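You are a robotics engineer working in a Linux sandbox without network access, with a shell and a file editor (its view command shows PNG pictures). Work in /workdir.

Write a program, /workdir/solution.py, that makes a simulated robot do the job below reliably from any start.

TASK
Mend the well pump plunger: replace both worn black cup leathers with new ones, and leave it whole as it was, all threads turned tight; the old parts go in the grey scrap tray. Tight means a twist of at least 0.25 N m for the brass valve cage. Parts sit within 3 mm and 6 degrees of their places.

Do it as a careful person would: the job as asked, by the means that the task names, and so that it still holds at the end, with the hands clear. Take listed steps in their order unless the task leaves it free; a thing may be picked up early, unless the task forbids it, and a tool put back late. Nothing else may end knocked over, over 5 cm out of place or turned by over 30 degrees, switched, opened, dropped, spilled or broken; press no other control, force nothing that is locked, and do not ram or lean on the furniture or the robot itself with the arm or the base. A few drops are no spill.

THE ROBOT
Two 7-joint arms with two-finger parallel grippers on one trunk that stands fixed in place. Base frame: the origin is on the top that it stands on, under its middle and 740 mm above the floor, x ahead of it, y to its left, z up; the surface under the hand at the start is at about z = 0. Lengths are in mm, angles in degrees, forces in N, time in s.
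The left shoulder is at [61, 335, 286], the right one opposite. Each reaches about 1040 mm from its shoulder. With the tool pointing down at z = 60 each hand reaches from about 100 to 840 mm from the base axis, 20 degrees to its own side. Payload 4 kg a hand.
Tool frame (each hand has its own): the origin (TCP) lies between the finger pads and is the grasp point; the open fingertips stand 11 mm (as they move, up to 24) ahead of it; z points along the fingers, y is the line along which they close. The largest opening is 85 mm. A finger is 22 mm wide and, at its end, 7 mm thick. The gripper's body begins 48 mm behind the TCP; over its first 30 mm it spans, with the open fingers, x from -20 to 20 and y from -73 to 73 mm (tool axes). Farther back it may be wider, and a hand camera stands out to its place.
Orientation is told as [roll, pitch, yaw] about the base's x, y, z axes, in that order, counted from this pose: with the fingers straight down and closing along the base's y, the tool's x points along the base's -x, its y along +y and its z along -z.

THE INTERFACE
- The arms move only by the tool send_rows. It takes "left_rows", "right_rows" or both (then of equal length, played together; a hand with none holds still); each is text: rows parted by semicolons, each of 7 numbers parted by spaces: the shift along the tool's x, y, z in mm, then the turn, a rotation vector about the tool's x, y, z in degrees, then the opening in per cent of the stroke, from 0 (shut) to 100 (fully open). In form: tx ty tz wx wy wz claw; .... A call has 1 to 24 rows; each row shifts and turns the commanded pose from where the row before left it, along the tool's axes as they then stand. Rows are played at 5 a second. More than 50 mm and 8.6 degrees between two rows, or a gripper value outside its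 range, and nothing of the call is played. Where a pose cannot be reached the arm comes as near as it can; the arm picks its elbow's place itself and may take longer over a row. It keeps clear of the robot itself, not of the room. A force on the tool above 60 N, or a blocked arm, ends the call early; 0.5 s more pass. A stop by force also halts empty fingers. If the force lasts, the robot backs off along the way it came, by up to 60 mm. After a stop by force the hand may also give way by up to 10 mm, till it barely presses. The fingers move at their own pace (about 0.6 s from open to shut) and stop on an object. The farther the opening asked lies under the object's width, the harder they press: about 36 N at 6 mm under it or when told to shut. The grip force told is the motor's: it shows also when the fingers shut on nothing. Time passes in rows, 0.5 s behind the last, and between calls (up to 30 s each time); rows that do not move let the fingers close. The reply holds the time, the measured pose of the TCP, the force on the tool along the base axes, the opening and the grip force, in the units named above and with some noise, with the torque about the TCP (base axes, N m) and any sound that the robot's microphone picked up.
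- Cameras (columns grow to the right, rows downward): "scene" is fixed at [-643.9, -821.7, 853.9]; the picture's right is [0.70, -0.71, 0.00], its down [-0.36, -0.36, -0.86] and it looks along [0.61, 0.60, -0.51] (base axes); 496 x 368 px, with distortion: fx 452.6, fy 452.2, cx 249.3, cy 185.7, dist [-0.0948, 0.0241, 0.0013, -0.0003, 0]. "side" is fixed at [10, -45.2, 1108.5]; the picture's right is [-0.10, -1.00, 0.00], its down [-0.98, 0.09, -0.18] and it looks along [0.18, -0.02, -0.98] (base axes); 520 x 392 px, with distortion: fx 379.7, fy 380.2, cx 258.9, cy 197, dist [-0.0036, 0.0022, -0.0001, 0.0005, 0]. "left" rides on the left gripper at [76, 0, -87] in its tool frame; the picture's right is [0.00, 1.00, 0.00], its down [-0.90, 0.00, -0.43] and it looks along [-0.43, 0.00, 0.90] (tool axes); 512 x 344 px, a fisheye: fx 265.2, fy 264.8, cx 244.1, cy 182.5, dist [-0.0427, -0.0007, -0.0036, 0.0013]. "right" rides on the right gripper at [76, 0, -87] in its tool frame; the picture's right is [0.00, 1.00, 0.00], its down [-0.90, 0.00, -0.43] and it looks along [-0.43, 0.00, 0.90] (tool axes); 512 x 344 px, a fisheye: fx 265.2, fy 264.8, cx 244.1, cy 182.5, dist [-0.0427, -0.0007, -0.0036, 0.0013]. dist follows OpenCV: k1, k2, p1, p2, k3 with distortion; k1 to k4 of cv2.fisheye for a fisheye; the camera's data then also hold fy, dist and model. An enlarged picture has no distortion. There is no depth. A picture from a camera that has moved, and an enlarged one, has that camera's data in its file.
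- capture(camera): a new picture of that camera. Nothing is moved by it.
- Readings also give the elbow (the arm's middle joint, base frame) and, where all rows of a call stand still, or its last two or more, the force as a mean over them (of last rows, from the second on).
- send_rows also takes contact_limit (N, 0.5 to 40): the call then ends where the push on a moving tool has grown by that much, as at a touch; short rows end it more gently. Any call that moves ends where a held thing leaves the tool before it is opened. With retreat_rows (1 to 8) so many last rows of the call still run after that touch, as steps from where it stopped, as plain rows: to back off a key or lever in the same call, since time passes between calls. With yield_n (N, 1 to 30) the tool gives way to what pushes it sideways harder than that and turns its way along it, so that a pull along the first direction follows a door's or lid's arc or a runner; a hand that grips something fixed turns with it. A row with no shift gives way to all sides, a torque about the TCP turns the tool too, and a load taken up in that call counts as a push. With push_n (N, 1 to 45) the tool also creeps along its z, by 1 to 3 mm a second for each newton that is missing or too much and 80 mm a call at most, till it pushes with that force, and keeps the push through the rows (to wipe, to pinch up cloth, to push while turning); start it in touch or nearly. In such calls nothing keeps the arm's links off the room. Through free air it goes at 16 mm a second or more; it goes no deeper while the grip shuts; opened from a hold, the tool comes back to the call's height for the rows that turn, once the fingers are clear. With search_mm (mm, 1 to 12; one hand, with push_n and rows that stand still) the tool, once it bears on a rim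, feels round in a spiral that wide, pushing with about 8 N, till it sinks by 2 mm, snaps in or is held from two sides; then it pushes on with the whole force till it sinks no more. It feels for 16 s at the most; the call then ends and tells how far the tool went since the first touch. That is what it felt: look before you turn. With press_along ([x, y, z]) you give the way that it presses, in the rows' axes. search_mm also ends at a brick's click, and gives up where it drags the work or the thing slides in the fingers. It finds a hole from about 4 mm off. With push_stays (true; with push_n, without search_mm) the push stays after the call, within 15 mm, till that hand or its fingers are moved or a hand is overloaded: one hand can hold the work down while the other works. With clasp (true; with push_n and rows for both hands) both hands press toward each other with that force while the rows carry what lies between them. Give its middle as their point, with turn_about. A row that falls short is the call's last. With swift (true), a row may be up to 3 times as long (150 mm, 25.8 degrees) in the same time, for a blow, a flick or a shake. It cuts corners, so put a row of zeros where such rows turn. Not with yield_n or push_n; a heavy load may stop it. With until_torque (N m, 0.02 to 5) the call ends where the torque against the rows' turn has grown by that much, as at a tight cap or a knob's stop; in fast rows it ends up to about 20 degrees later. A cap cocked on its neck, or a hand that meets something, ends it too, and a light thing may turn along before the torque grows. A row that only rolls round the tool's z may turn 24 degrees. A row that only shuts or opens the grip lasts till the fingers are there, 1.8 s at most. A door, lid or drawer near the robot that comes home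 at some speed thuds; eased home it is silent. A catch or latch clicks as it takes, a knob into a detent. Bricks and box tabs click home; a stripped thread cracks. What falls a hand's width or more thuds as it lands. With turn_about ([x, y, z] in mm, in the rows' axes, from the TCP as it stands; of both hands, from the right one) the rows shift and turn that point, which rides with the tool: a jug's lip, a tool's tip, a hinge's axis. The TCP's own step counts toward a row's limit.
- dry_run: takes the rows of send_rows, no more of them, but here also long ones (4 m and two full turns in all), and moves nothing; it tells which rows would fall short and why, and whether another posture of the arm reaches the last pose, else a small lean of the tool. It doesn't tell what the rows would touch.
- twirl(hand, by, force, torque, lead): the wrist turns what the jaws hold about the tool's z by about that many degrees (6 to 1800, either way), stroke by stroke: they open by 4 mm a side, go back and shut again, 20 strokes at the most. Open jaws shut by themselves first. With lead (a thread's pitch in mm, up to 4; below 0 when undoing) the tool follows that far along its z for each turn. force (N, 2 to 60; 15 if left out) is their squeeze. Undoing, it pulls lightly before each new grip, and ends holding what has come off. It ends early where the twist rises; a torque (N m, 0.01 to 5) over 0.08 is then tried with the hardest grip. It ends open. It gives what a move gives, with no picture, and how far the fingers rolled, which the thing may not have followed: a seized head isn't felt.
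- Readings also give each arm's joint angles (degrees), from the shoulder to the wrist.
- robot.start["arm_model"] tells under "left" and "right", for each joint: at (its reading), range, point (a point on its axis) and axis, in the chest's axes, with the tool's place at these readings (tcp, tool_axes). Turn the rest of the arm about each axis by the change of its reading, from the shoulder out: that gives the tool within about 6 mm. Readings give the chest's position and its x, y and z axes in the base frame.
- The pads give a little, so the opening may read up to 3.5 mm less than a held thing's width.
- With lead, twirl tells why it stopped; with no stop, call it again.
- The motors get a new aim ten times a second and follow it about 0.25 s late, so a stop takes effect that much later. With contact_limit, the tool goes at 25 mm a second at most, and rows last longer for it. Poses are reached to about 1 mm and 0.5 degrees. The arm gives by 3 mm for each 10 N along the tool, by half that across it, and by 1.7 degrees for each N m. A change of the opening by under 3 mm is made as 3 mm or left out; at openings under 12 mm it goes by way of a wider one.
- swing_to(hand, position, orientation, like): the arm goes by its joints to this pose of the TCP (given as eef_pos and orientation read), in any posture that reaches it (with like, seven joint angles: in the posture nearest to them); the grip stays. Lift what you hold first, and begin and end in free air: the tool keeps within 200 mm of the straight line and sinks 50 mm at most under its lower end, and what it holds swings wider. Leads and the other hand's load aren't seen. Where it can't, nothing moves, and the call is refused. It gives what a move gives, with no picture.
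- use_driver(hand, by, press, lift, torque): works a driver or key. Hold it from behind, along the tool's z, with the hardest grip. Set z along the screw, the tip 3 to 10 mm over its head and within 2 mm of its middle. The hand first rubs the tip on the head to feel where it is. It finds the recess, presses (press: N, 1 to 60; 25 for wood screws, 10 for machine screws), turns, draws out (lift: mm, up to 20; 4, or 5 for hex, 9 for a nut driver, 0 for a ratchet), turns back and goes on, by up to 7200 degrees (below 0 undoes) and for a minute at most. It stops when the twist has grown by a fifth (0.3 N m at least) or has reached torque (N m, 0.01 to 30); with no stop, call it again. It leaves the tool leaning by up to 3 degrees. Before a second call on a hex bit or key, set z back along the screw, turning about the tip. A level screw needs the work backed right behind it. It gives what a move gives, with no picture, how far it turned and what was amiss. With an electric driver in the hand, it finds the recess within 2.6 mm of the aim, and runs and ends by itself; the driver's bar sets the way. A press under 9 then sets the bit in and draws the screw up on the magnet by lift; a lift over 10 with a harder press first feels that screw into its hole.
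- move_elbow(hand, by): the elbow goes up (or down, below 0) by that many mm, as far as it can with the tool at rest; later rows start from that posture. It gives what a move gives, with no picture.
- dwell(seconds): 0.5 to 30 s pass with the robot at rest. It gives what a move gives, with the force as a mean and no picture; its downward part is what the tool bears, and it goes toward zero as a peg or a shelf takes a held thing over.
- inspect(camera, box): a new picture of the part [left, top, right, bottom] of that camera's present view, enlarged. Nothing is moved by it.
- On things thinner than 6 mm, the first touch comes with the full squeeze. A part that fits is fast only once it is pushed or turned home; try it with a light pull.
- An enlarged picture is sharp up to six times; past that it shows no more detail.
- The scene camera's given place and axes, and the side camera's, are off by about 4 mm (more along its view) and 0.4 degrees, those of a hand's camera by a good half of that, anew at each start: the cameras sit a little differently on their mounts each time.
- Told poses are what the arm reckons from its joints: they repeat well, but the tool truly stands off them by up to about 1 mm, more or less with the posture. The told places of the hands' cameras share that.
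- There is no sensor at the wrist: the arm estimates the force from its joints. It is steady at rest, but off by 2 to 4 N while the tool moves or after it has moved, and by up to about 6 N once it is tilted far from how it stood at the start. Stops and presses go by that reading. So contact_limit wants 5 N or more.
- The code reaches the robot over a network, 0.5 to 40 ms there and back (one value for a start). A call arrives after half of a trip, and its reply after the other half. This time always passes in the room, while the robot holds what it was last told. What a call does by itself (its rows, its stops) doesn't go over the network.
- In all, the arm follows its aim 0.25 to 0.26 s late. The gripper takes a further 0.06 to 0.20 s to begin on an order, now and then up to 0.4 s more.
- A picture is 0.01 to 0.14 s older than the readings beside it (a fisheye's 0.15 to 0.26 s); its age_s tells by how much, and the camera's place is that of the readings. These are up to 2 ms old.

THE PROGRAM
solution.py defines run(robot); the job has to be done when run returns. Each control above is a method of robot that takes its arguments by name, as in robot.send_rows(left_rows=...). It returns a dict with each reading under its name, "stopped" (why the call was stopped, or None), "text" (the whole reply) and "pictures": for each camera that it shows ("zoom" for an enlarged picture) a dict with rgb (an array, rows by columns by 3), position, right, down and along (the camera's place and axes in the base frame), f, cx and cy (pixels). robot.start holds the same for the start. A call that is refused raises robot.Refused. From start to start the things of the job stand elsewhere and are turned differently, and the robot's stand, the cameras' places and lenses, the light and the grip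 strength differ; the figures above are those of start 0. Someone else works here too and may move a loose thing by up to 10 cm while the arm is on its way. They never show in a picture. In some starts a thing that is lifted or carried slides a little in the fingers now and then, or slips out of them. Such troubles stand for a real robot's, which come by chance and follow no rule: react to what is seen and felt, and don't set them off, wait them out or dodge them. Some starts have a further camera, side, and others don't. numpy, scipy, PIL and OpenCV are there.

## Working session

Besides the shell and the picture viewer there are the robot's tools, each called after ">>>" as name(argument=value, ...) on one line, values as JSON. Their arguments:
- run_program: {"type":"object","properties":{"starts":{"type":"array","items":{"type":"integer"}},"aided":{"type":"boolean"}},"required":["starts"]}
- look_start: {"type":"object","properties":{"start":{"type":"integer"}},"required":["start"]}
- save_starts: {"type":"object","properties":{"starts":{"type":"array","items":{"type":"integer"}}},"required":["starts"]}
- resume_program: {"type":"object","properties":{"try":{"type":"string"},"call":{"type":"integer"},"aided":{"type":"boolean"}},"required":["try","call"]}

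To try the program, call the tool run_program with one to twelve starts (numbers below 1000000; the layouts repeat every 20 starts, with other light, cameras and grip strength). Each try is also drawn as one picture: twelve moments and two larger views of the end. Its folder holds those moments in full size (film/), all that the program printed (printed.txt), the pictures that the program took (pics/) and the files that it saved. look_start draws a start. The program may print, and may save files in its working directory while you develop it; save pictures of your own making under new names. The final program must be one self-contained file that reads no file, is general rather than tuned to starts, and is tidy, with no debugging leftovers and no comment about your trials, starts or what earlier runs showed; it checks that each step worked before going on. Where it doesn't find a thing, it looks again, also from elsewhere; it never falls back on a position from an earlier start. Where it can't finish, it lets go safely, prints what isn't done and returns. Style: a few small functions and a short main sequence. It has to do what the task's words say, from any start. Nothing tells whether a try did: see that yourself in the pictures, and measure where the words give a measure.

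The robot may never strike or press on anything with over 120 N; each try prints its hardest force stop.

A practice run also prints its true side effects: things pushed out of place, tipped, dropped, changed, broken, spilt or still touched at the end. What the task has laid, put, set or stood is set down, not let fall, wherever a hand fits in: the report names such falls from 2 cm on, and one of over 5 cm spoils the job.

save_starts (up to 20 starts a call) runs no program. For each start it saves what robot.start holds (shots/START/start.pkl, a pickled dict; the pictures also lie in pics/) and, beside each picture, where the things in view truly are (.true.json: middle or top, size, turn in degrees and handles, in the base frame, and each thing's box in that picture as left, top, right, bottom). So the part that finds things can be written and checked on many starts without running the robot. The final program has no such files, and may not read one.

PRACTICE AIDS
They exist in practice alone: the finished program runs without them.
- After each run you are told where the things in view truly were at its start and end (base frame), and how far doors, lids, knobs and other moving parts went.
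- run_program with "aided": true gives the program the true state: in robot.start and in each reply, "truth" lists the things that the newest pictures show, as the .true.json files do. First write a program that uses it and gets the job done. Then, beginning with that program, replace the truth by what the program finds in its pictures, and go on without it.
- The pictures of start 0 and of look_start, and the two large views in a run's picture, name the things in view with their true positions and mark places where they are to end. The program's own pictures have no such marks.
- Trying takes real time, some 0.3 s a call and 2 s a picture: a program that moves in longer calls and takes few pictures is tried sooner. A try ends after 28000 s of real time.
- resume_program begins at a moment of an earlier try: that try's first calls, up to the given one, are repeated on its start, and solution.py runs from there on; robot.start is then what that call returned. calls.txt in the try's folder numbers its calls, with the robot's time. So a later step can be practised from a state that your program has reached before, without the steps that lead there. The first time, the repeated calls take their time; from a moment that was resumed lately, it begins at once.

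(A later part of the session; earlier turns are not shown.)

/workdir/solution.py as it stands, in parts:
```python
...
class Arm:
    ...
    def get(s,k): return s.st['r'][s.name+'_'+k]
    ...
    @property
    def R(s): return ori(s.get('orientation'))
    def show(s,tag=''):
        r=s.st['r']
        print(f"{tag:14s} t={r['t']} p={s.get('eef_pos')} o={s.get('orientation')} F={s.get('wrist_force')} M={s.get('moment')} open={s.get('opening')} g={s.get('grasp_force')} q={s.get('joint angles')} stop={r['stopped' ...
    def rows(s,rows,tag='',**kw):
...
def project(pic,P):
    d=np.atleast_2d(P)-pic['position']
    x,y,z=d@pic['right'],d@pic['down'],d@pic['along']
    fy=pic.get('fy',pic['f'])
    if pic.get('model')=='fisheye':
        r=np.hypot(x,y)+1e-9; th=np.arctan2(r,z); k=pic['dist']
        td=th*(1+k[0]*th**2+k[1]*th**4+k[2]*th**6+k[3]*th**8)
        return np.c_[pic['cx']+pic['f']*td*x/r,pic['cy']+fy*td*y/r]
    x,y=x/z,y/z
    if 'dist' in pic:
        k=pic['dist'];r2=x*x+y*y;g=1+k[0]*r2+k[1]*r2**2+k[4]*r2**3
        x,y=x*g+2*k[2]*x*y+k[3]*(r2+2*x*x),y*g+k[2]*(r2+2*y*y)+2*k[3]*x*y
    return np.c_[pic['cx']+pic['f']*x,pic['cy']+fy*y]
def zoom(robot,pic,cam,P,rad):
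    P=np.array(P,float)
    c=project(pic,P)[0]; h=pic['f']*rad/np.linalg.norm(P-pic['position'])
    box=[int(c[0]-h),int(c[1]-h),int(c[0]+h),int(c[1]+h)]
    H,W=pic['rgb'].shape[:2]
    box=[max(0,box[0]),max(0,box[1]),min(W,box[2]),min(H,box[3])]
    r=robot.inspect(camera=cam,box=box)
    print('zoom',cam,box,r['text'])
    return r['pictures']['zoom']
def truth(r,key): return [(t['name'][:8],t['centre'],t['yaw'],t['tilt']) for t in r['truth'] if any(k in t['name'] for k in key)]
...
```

View /workdir/pics/a.png

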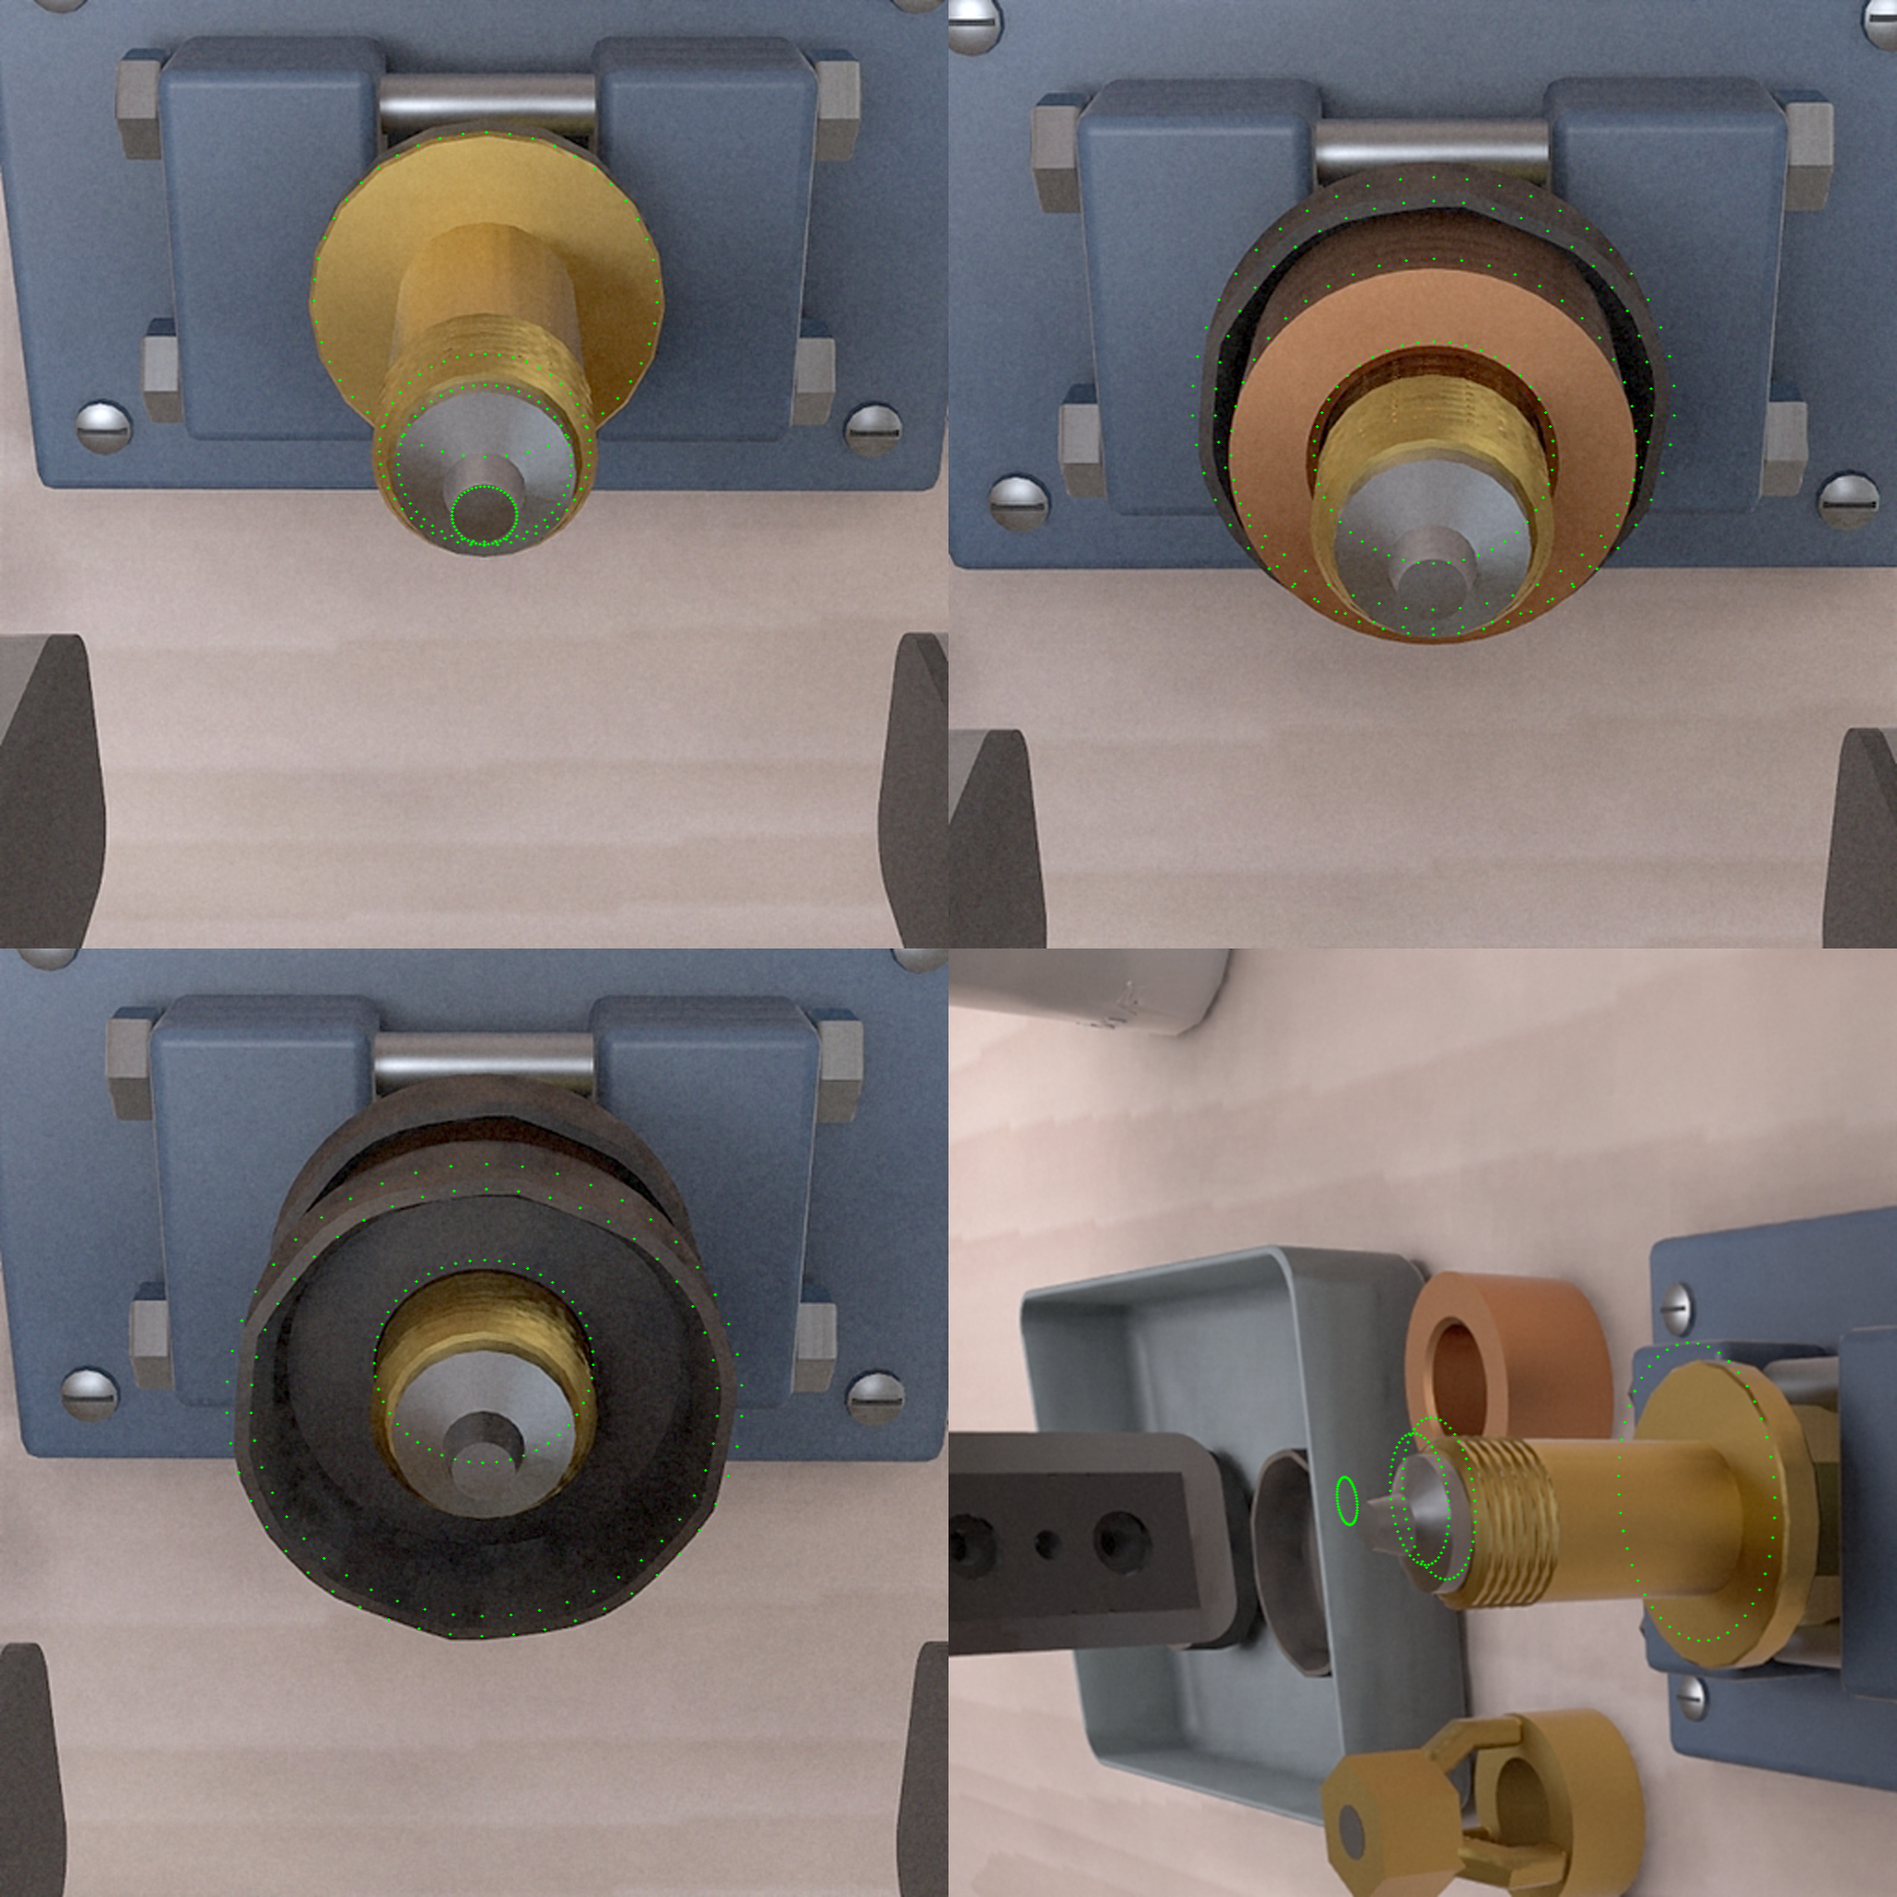

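```bash
cd /workdir; cat > dev/core1.py <<'E'
import numpy as np, cv2, time
from scipy.spatial.transform import Rotation
UP=np.array([0.,0,1])
DOWN=np.diag([-1.,1,-1])
UPPER,FORE,HAND=420.8,314.3,309.5
CAMERA=np.array([76.,0,-87])
PITCH=1.8
def wrap(a,span=360): return (a+span/2)%span-span/2
def turn(axis,deg): return Rotation.from_euler(axis,deg,degrees=True).as_matrix()
def attitude(yaw,lean=0): return turn('z',yaw)@DOWN@turn('y',lean)
def yaw_of(R): return np.degrees(np.arctan2(-R[0,1],R[1,1]))
def tip(w): return np.interp(w,[0,26,40,48,60,72,85],[24.3,23.7,22.5,21.3,19,15.7,11])
def project(pic,P):
    d=np.asarray(P,float)-pic['position']
    x,y,z=d@pic['right'],d@pic['down'],d@pic['along']
    if pic.get('model')=='fisheye':
        r=np.hypot(x,y)+1e-9; th=np.arctan2(r,z)
        z=r/(th*np.polyval([*pic['dist'][::-1],1],th**2))
    return np.stack([pic['cx']+pic['f']*x/z,pic['cy']+pic.get('fy',pic['f'])*y/z],-1)
class Hand:
    def __init__(s,robot,name):
        s.robot,s.name=robot,name
        s.side=1 if name=='left' else -1
        s.shoulder=np.array([60.,330*s.side,286])
        s.lens=dict(robot.start['pictures'][name]) if name in robot.start['pictures'] else dict(robot.capture(camera=name)['pictures'][name])
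        s.read(robot.start,'init')
        s.aim,s.axes=s.p,s.R
        s.claw=min(85,s.opening)
    def read(s,r,tag=''):
        s.reply=r; g=lambda k:r[s.name+'_'+k]
        s.p=np.array(g('eef_pos'),float); s.R=turn('xyz',g('orientation'))@DOWN
        s.opening=g('opening'); s.force=np.array(g('wrist_force')); s.twist=g('moment')[2]
        extra=[l[:150] for l in r['text'].split('\n') if not l.startswith(('left_','right_','t:','chest','left joints','right joints'))]
        print(f"{s.name[0]} {tag:8s} t={r['t']} p={g('eef_pos')} o={g('orientation')} F={g('wrist_force')} M={g('moment')} w={g('opening')} g={g('grasp_force')} q={[round(v) for v in g('joint angles')]} {extra or ''}")
    def azimuth(s,p): return np.degrees(np.arctan2(p[1]-s.shoulder[1],p[0]-s.shoulder[0]))
    def yaw_for(s,p,wrist=40): return s.azimuth(p)+s.side*(180-wrist)
    def wrist_for(s,p,R): return wrap(180+s.side*(s.azimuth(p-HAND*R[:,2])-yaw_of(R)))
    def span(s,p,R): return np.linalg.norm(p-HAND*R[:,2]-s.shoulder)
    def posture(s,p,R):
        d=p-HAND*R[:,2]-s.shoulder; L=np.clip(np.linalg.norm(d),250,730)
        elbow=np.degrees(np.arccos((L*L-UPPER**2-FORE**2)/(2*UPPER*FORE)))
        lift=np.degrees(np.arctan2(np.hypot(*d[:2]),d[2])-np.arccos((UPPER**2+L*L-FORE**2)/(2*UPPER*L)))
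        return [float(v) for v in (-s.side*s.azimuth(d+s.shoulder),lift,0,elbow,0,min(115,180-lift-elbow),s.wrist_for(p,R))]
    def send(s,rows,tag='',**kw):
        r=s.robot.send_rows(**{s.name+'_rows':'; '.join(' '.join(f'{v:.3f}' for v in row) for row in rows)},**kw)
        s.read(r,tag); return not r['stopped'] and 'out of reach' not in r['text']
    def rows_to(s,p,R,step):
        lean=Rotation.from_matrix(turn('z',-yaw_of(R))@R@(turn('z',-yaw_of(s.axes))@s.axes).T).as_rotvec()
        spin=wrap(yaw_of(R)-yaw_of(s.axes))
        free=wrap(s.azimuth(p-HAND*R[:,2])-s.azimuth(s.aim-HAND*s.axes[:,2]))-s.side*(s.wrist_for(p,R)-s.wrist_for(s.aim,s.axes))
        spin+=360*round((free-spin)/360)
        n=int(max(1,np.ceil(np.linalg.norm(p-s.aim)/step),np.ceil(np.hypot(spin,np.degrees(np.linalg.norm(lean)))/8.2)))
        rows,last=[],s.axes
        for k in np.arange(1,n+1)/n:
            now=turn('z',yaw_of(s.axes)+k*spin)@Rotation.from_rotvec(k*lean).as_matrix()@turn('z',-yaw_of(s.axes))@s.axes
            rows.append([*(last.T@(p-s.aim)/n),*Rotation.from_matrix(last.T@now).as_rotvec(degrees=True),s.claw/0.85]); last=now
        return rows
    def go(s,p,R=None,step=35,tag='go',**kw):
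        p=np.array(p,float); R=s.axes if R is None else R
        rows=s.rows_to(p,R,step)
        done=all(s.send(rows[i:i+24],tag,**kw) for i in range(0,len(rows),24))
        s.aim,s.axes=(p,R) if done else (s.p,R if np.allclose(R,s.axes) else s.R)
        return done
    def settle(s):
        for _ in range(2):
            p,R=s.aim,s.axes
            if np.linalg.norm(p-s.p)<0.35 and Rotation.from_matrix(R.T@s.R).magnitude()<0.005: break
            s.go(2*p-s.p,R@s.R.T@R,tag='settle'); s.aim,s.axes=p,R
    def swing(s,p,R):
        p=np.array(p,float)
        s.read(s.robot.swing_to(hand=s.name,position=p.tolist(),orientation=Rotation.from_matrix(R@DOWN).as_euler('xyz',degrees=True).tolist(),like=s.posture(p,R)),'swing')
        s.aim,s.axes=p,R
    def grip(s,mm):
        s.claw=mm; s.send([[0]*6+[mm/0.85]],'grip')
    def roll(s,deg,lead=0,step=24,tag='roll',**kw):
        n=int(np.ceil(abs(deg)/step))
        done=s.send([[0,0,lead*deg/360/n,0,0,deg/n,s.claw/0.85]]*n,tag,**kw)
        s.aim=s.aim+s.axes[:,2]*lead*deg/360; s.axes=s.axes@turn('z',deg)
        if not done: s.aim[2]=s.p[2]; s.axes=attitude(yaw_of(s.R))
        return done
    def reaches(s,p):
        row=[*(s.axes.T@(p-s.aim)),0,0,0,s.claw/0.85]
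        t=s.robot.dry_run(**{s.name+'_rows':' '.join(f'{v:.2f}' for v in row)})['text']
        print('   dry',t[:200]); return 'fall short' not in t
    def view(s):
        s.read(s.robot.dwell(seconds=0.5),'view')
        return s.robot.capture(camera=s.name)['pictures'][s.name]
    def zoom(s,P,radius):
        s.read(s.robot.dwell(seconds=0.5),'zoom')
        local=s.R.T@(np.asarray(P,float)-s.p)
        lens=dict(s.lens,position=CAMERA,right=np.array([0,1.,0]),down=np.array([-.902,0,-.4315]),along=np.array([-.4315,0,.902]))
        (u,v),h=project(lens,local),lens['f']*radius/np.linalg.norm(local-CAMERA)
        H,W=lens['rgb'].shape[:2]
        return s.robot.inspect(camera=s.name,box=[int(max(0,u-h)),int(max(0,v-h)),int(min(W,u+h)),int(min(H,v+h))])['pictures']['zoom']
    def park(s):
        if s.aim[2]<330: s.go([*s.aim[:2],330],step=48)
        p=np.array([300.,400*s.side,500])
        s.swing(p,attitude(s.yaw_for(p,60)))
def disc(xy,r,h):
    a=np.linspace(0,2*np.pi,int(r*0.8)+4,endpoint=False)
    return np.vstack([np.c_[xy[0]+k*r*np.cos(a),xy[1]+k*r*np.sin(a),np.full(len(a),h)] for k in (1,.5)])
def slab(xy,size,h,yaw=0):
    g=np.stack(np.meshgrid(*[np.linspace(-v/2,v/2,int(v/8)+2) for v in size]),-1).reshape(-1,2)@turn('z',yaw)[:2,:2].T+xy
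    return np.c_[g,np.full(len(g),h)]
ROBOT=np.vstack([disc((0,0),50,60),slab((0,0),(170,60),115),disc((0,0),30,600),disc((60,330),55,200),disc((60,-330),55,200),disc((60,330),65,400),disc((60,-330),65,400)])
def clearance(p,R,w,cols):
    balls=[(0,0,-75,36),(0,0,-120,46),(0,0,-180,48),(0,0,-240,50),(0,0,-310,62),(78,0,-92,26),(55,25,-175,32),(55,-25,-175,32)]
    for s in (1,-1): balls+=[(6,s*(w/2+3),tip(w)-5,6),(-6,s*(w/2+3),tip(w)-5,6),(0,s*(w/2+5),0,11),(0,s*(w/2+14),-25,17),(0,s*(w/2+10),-55,22)]
    b=np.array(balls); c=p+b[:,:3]@R.T
    d=c[:,None]-cols[None]; d[...,2]=np.maximum(d[...,2],0)
    return (np.linalg.norm(d,axis=2)-b[:,3:]).min()
E
cat > dev/aid1.py <<'E'
WIDTH={'new':50.8,'old':50.8,'spacer':40.7,'cage':26.0}
GRIP={'new':23,'old':23,'spacer':37,'cage':64}
TALL={'new':17,'old':17,'spacer':24,'cage':58}
NAMES={'new':'new tan','old':'worn black','spacer':'bronze','cage':'brass'}
class Job:
    def __init__(s,robot):
        s.robot=robot; s.hands=[Hand(robot,'left'),Hand(robot,'right')]; s.active=None; s.known={}
        s.see(robot.start)
    def see(s,r):
        by={}
        for t in r['truth']: by.setdefault(t['name'],[]).append(t)
        for k,v in by.items():
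            old=s.known.get(k,[])
            if len(v)<len(old): v=v+[max(old,key=lambda o:np.linalg.norm(np.subtract(o['centre'],v[0]['centre'])))]
            if 'centre' in v[0] and sorted(map(str,[t['centre'] for t in v]))!=sorted(map(str,[t['centre'] for t in old])): print('      TRUTH',k,[(t['centre'],t['yaw'],t['tilt']) for t in v])
            s.known[k]=v
    def things(s,key): return [t for k,v in s.known.items() if key in k for t in v]
    def cols(s,skip=None):
        out=[ROBOT,slab(s.c,(90,140),12),slab(s.c,(50,100),34),disc(s.c,26,140)]
        for t in s.things('scrap tray'): out.append(slab(t['centre'][:2],(120,170),36,t['yaw']+90))
        for t in s.things('leaflet'):
            n=turn('z',t['yaw']+90)[:2,0]
            for d in (0,20,40,60,80,100,120): out.append(slab(np.array(t['centre'][:2])+n*(d-96),(1,420),20+2.1*d,t['yaw']+90))
        for k in NAMES:
            for t in s.things(NAMES[k]):
                if skip is None or np.linalg.norm(np.array(t['centre'][:2])-skip[:2])>20: out.append(disc(t['centre'][:2],25,t['foot_top_z'][1]))
        return np.vstack(out)
    def use(s,h):
        if s.active not in (None,h): s.active.park()
        s.active=h
    def over(s,h,p,R,z=200):
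        if s.active is not h or h.aim[2]>400:
            s.use(h); h.swing([*p[:2],330],R)
        else:
            if h.aim[2]<z-1: h.go([*h.aim[:2],z])
        return h.go([*p[:2],z],R)
    def plans(s,base,kind,hands,leans=(0,15,-15,30,-30),yaws=None,w=None):
        cols=s.cols(base); cols=cols[np.hypot(*(cols[:,:2]-base[:2]).T)<300]; out=[]
        for h in hands:
            for lean in leans:
                for yaw in (np.arange(0,360,15) if yaws is None else yaws):
                    R=attitude(yaw,lean)
                    a=np.radians(lean)
                    p=base+UP*(GRIP[kind]-21+11*abs(np.sin(a))*.8)-21*R[:,2]
                    wr=h.wrist_for(p,R)
                    if not 255<h.span(p,R)<715 or not -110<wr<135: continue
                    cl=clearance(p,R,w or WIDTH[kind]+14,cols)
                    out.append((min(cl,25)-0.04*abs(wr-40)-0.4*abs(lean)-3*(h.name=='right'),cl,h,p,R,yaw,lean))
        return sorted(out,key=lambda o:-o[0])
    def spot(s,h):
        cols=s.cols(); best=[]
        for x in np.arange(-200,201,15):
            for y in np.arange(-250,251,15):
                p=np.array([s.c[0]+x,s.c[1]+y,40.])
                if not 290<h.span(p,DOWN)<660: continue
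                d=(np.hypot(*(cols[:,:2]-p[:2]).T)-np.minimum(cols[:,2],140)*.35).min()
                best.append((min(d,60)-0.05*np.hypot(x,y),d,p[0],p[1]))
        print('spot',max(best)); return np.array([*max(best)[2:],0.])
    def lower(s,h,z,tag):
        if h.aim[2]>z+14: h.go([*h.aim[:2],z+8])
        h.go([*h.aim[:2],z-6],step=2,tag=tag,contact_limit=6)
    def put(s,h,base,kind,w):
        off=h.R.T@(s.base-s.gp)
        _,cl,_,p,R,yaw,lean=s.plans(base,kind,[h],leans=(0,),w=w)[0]
        if not s.over(h,p,R,h.aim[2]) or not s.held(h,kind): return False
        if not h.go([*p[:2],p[2]+45]) or not s.held(h,kind): return False
        h.zoom(h.p-20*UP,45)
        s.lower(h,p[2],'setdown'); h.grip(w); s.see(h.reply); h.go([*p[:2],p[2]+65]); h.zoom(base+10*UP,50); s.see(h.reply)
        return True
    def held(s,h,kind):
        s.see(h.reply)
        ok=abs(h.opening-WIDTH[kind])<2.5
        if not ok:
            print('LOST',kind); h.grip(85); h.go([*h.aim[:2],250]); h.view(); s.robot.capture(camera='side'); s.see(s.robot.dwell(seconds=2))
        return ok
    def off_stem(s,h,kind,z):
        R=attitude(h.yaw_for(s.c)); p=np.array([*s.c,z+GRIP[kind]])
        h.claw=WIDTH[kind]+14
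        s.over(h,p,R,170); h.zoom([*s.c,z+15],45)
        h.go([*s.c,p[2]+15]); h.settle(); h.go(p,step=5,contact_limit=10); h.grip(WIDTH[kind]-9)
        s.base,s.gp=np.array([*s.c,z]),h.p
        h.go([*s.c,116+GRIP[kind]],step=10,tag='lift')
        return s.held(h,kind)
    def pick(s,kind,hands,which):
        for attempt in range(4):
            s.see(s.robot.dwell(seconds=0.5))
            t=which(s.things(NAMES[kind])); base=np.array([*t['centre'][:2],0.])
            if t['tilt']>20: print('TIPPED',t); return None
            yaws=t['yaw']+90+np.arange(0,360,60) if kind=='cage' else None
            for sc,cl,h,p,R,yaw,lean in s.plans(base,kind,hands,yaws=yaws,leans=(0,) if kind!='new' else (0,15,-15,30,-30))[:6]:
                print('plan',h.name,yaw,lean,round(cl,1),round(h.wrist_for(p,R)))
                h.claw=WIDTH[kind]+14
                if s.over(h,p,R,200) and h.reaches(p): break
            else: return None
            h.view(); s.see(h.reply)
            h.go(p+65*UP); h.zoom(base+10*UP,50); s.see(h.reply)
            t2=which(s.things(NAMES[kind]))
            if np.linalg.norm(np.subtract(t2['centre'],t['centre']))>2: print('MOVED'); continue
            h.go(p+25*UP); h.settle(); ok=h.go(p,step=5,contact_limit=8); s.see(h.reply)
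            if ok: h.grip(WIDTH[kind]-9)
            if not ok or abs(h.opening-WIDTH[kind])>2.5: print('MISSED'); h.grip(WIDTH[kind]+14); h.go(p+100*UP); continue
            s.base,s.gp,s.lean=base,h.p,lean
            h.go(p+116*UP,step=20,tag='lift')
            if s.held(h,kind): return h
    def on_stem(s,h,kind,z,err=(0,0)):
        off=h.axes.T@(s.base-s.gp)
        R=attitude(h.yaw_for(s.c),s.lean)
        if s.lean: R=max((attitude(y,s.lean) for y in range(0,360,15)),key=lambda R:-abs(h.wrist_for(np.array([*s.c,100]),R)-40)-1000*(not 265<h.span(np.array([*s.c,70]),R)<700))
        p=np.array([*(s.c+err),114])-R@off
        if not h.go(p,R,step=25) or not s.held(h,kind): return False
        h.settle(); h.zoom(h.p+R@off+15*UP,50)
        if not s.held(h,kind): return False
        h.go(p-(114-z+3)*UP,step=4,tag='insert',contact_limit=8); s.see(h.reply)
        print('   seat error',round((h.p+R@off)[2]-z,1))
        return True
    def release(s,h,kind,z):
        h.grip(WIDTH[kind]+14); h.go([*h.aim[:2],170]); h.zoom([*s.c,z+15],45); s.see(h.reply)
    def unscrew(s,h):
        yaw=60*round(h.yaw_for(s.c,-55)/60) if h.side<0 else 60*round(h.yaw_for(s.c,115)/60)
        yaw=60*round((h.yaw_for(s.c,30)-90)/60)
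        h.claw=44; s.over(h,np.array([*s.c,144]),attitude(yaw),175); h.settle(); h.go([*s.c,144],step=5,contact_limit=10)
        for i in range(16):
            h.grip(17); h.roll(-180,PITCH,tag='undo'); s.see(h.reply)
            z=h.p[2]
            if i>6:
                h.go(h.aim+4*UP,tag='pull')
                if h.p[2]-z>2: break
            h.claw=44; h.go([*s.c,z]); h.roll(180,tag='back')
        s.base,s.gp=np.array([*s.c,h.p[2]-64]),h.p
        h.go([*s.c,116+64],step=10,tag='lift')
        return s.held(h,'cage')
    def screw(s,h):
        top=h.p[2]
        for i in range(16):
            z=h.p[2]; h.claw=44; h.go([*s.c,z])
            back=wrap(h.yaw_for(s.c,30)+90-yaw_of(h.axes)) if i==0 else 180
            if i==0: h.go([*s.c,z],attitude(yaw_of(h.axes)+60*round(back/60)))
            else: h.roll(-180,tag='back')
            h.grip(17); h.go([*s.c,z-1.2],tag='press')
            slow=z<top-6.8
            if not slow: ok=h.roll(180,PITCH,tag='screw',until_torque=0.3)
            else: ok=h.roll(180,PITCH,step=7.5,tag='screw',until_torque=0.3)
            s.see(h.reply)
            if not ok: break
        for i in range(6):
            h.roll(2,tag='tight')
            if abs(h.twist)>0.6: break
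        h.grip(44); h.go([*s.c,200]); h.zoom([*s.c,110],45); s.see(h.reply)
def run(robot):
    j=Job(robot); L,R=j.hands
    j.c=np.array(j.things('brass')[0]['centre'][:2])
    for h in j.hands:
        h.go([*h.aim[:2],max(h.aim[2],380)]); h.park()
    for h in (R,L):
        j.use(h)
        p=np.array([270,90*h.side,400.]); h.swing(p,attitude(90*h.side,10)); h.view(); j.see(h.reply)
        for wr in (-50,130,40):
            h.go([*j.c,200],attitude(h.yaw_for(j.c,wr))); h.zoom([*j.c,130],30)
    if not j.unscrew(L): return
    if not j.put(L,j.spot(L),'cage',44): return
    tray=lambda k:np.array([*j.things('scrap tray')[0]['centre'][:2],4.])+turn('z',j.things('scrap tray')[0]['yaw']+90)@[0,k,0]
    def scrap(z,k):
        if not j.off_stem(L,'old',z): return False
        keep=j.known.pop('grey scrap tray'); j.known['grey scrap tray']=keep
        base=tray(k); print('tray',base,L.span(base+23*UP,DOWN))
        yaw=min((0,180),key=lambda y:abs(L.wrist_for(base,attitude(y))-20))
        if not L.go([*base[:2],L.aim[2]],attitude(yaw),step=25) or not j.held(L,'old'): return False
        L.view(); j.see(L.reply)
        if np.linalg.norm(tray(k)-base)>2: print('TRAY MOVED'); base=tray(k); L.go([*base[:2],L.aim[2]])
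        L.go([*base[:2],70]); j.lower(L,27,'setdown'); L.grip(60); L.go([*base[:2],170]); L.view(); j.see(L.reply)
        return True
    if not scrap(76,-12): return
    if not j.off_stem(L,'spacer',52) or not j.put(L,j.spot(L),'spacer',54): return
    if not scrap(48,48): return
    loose=lambda ts:min([t for t in ts if t['centre'][2]<40],key=lambda t:np.linalg.norm(np.array(t['centre'][:2])-j.c))
    for kind,z in (('new',48),('spacer',52),('new',76),('cage',88)):
        h=j.pick(kind,j.hands if kind=='new' else [L],loose)
        if h is None or not j.on_stem(h,kind,z): return
        if kind!='cage': j.release(h,kind,z)
    j.screw(h)
E
cat dev/core1.py dev/aid1.py > solution.py; python3 -c "import solution"
```

```text
(no output)
```

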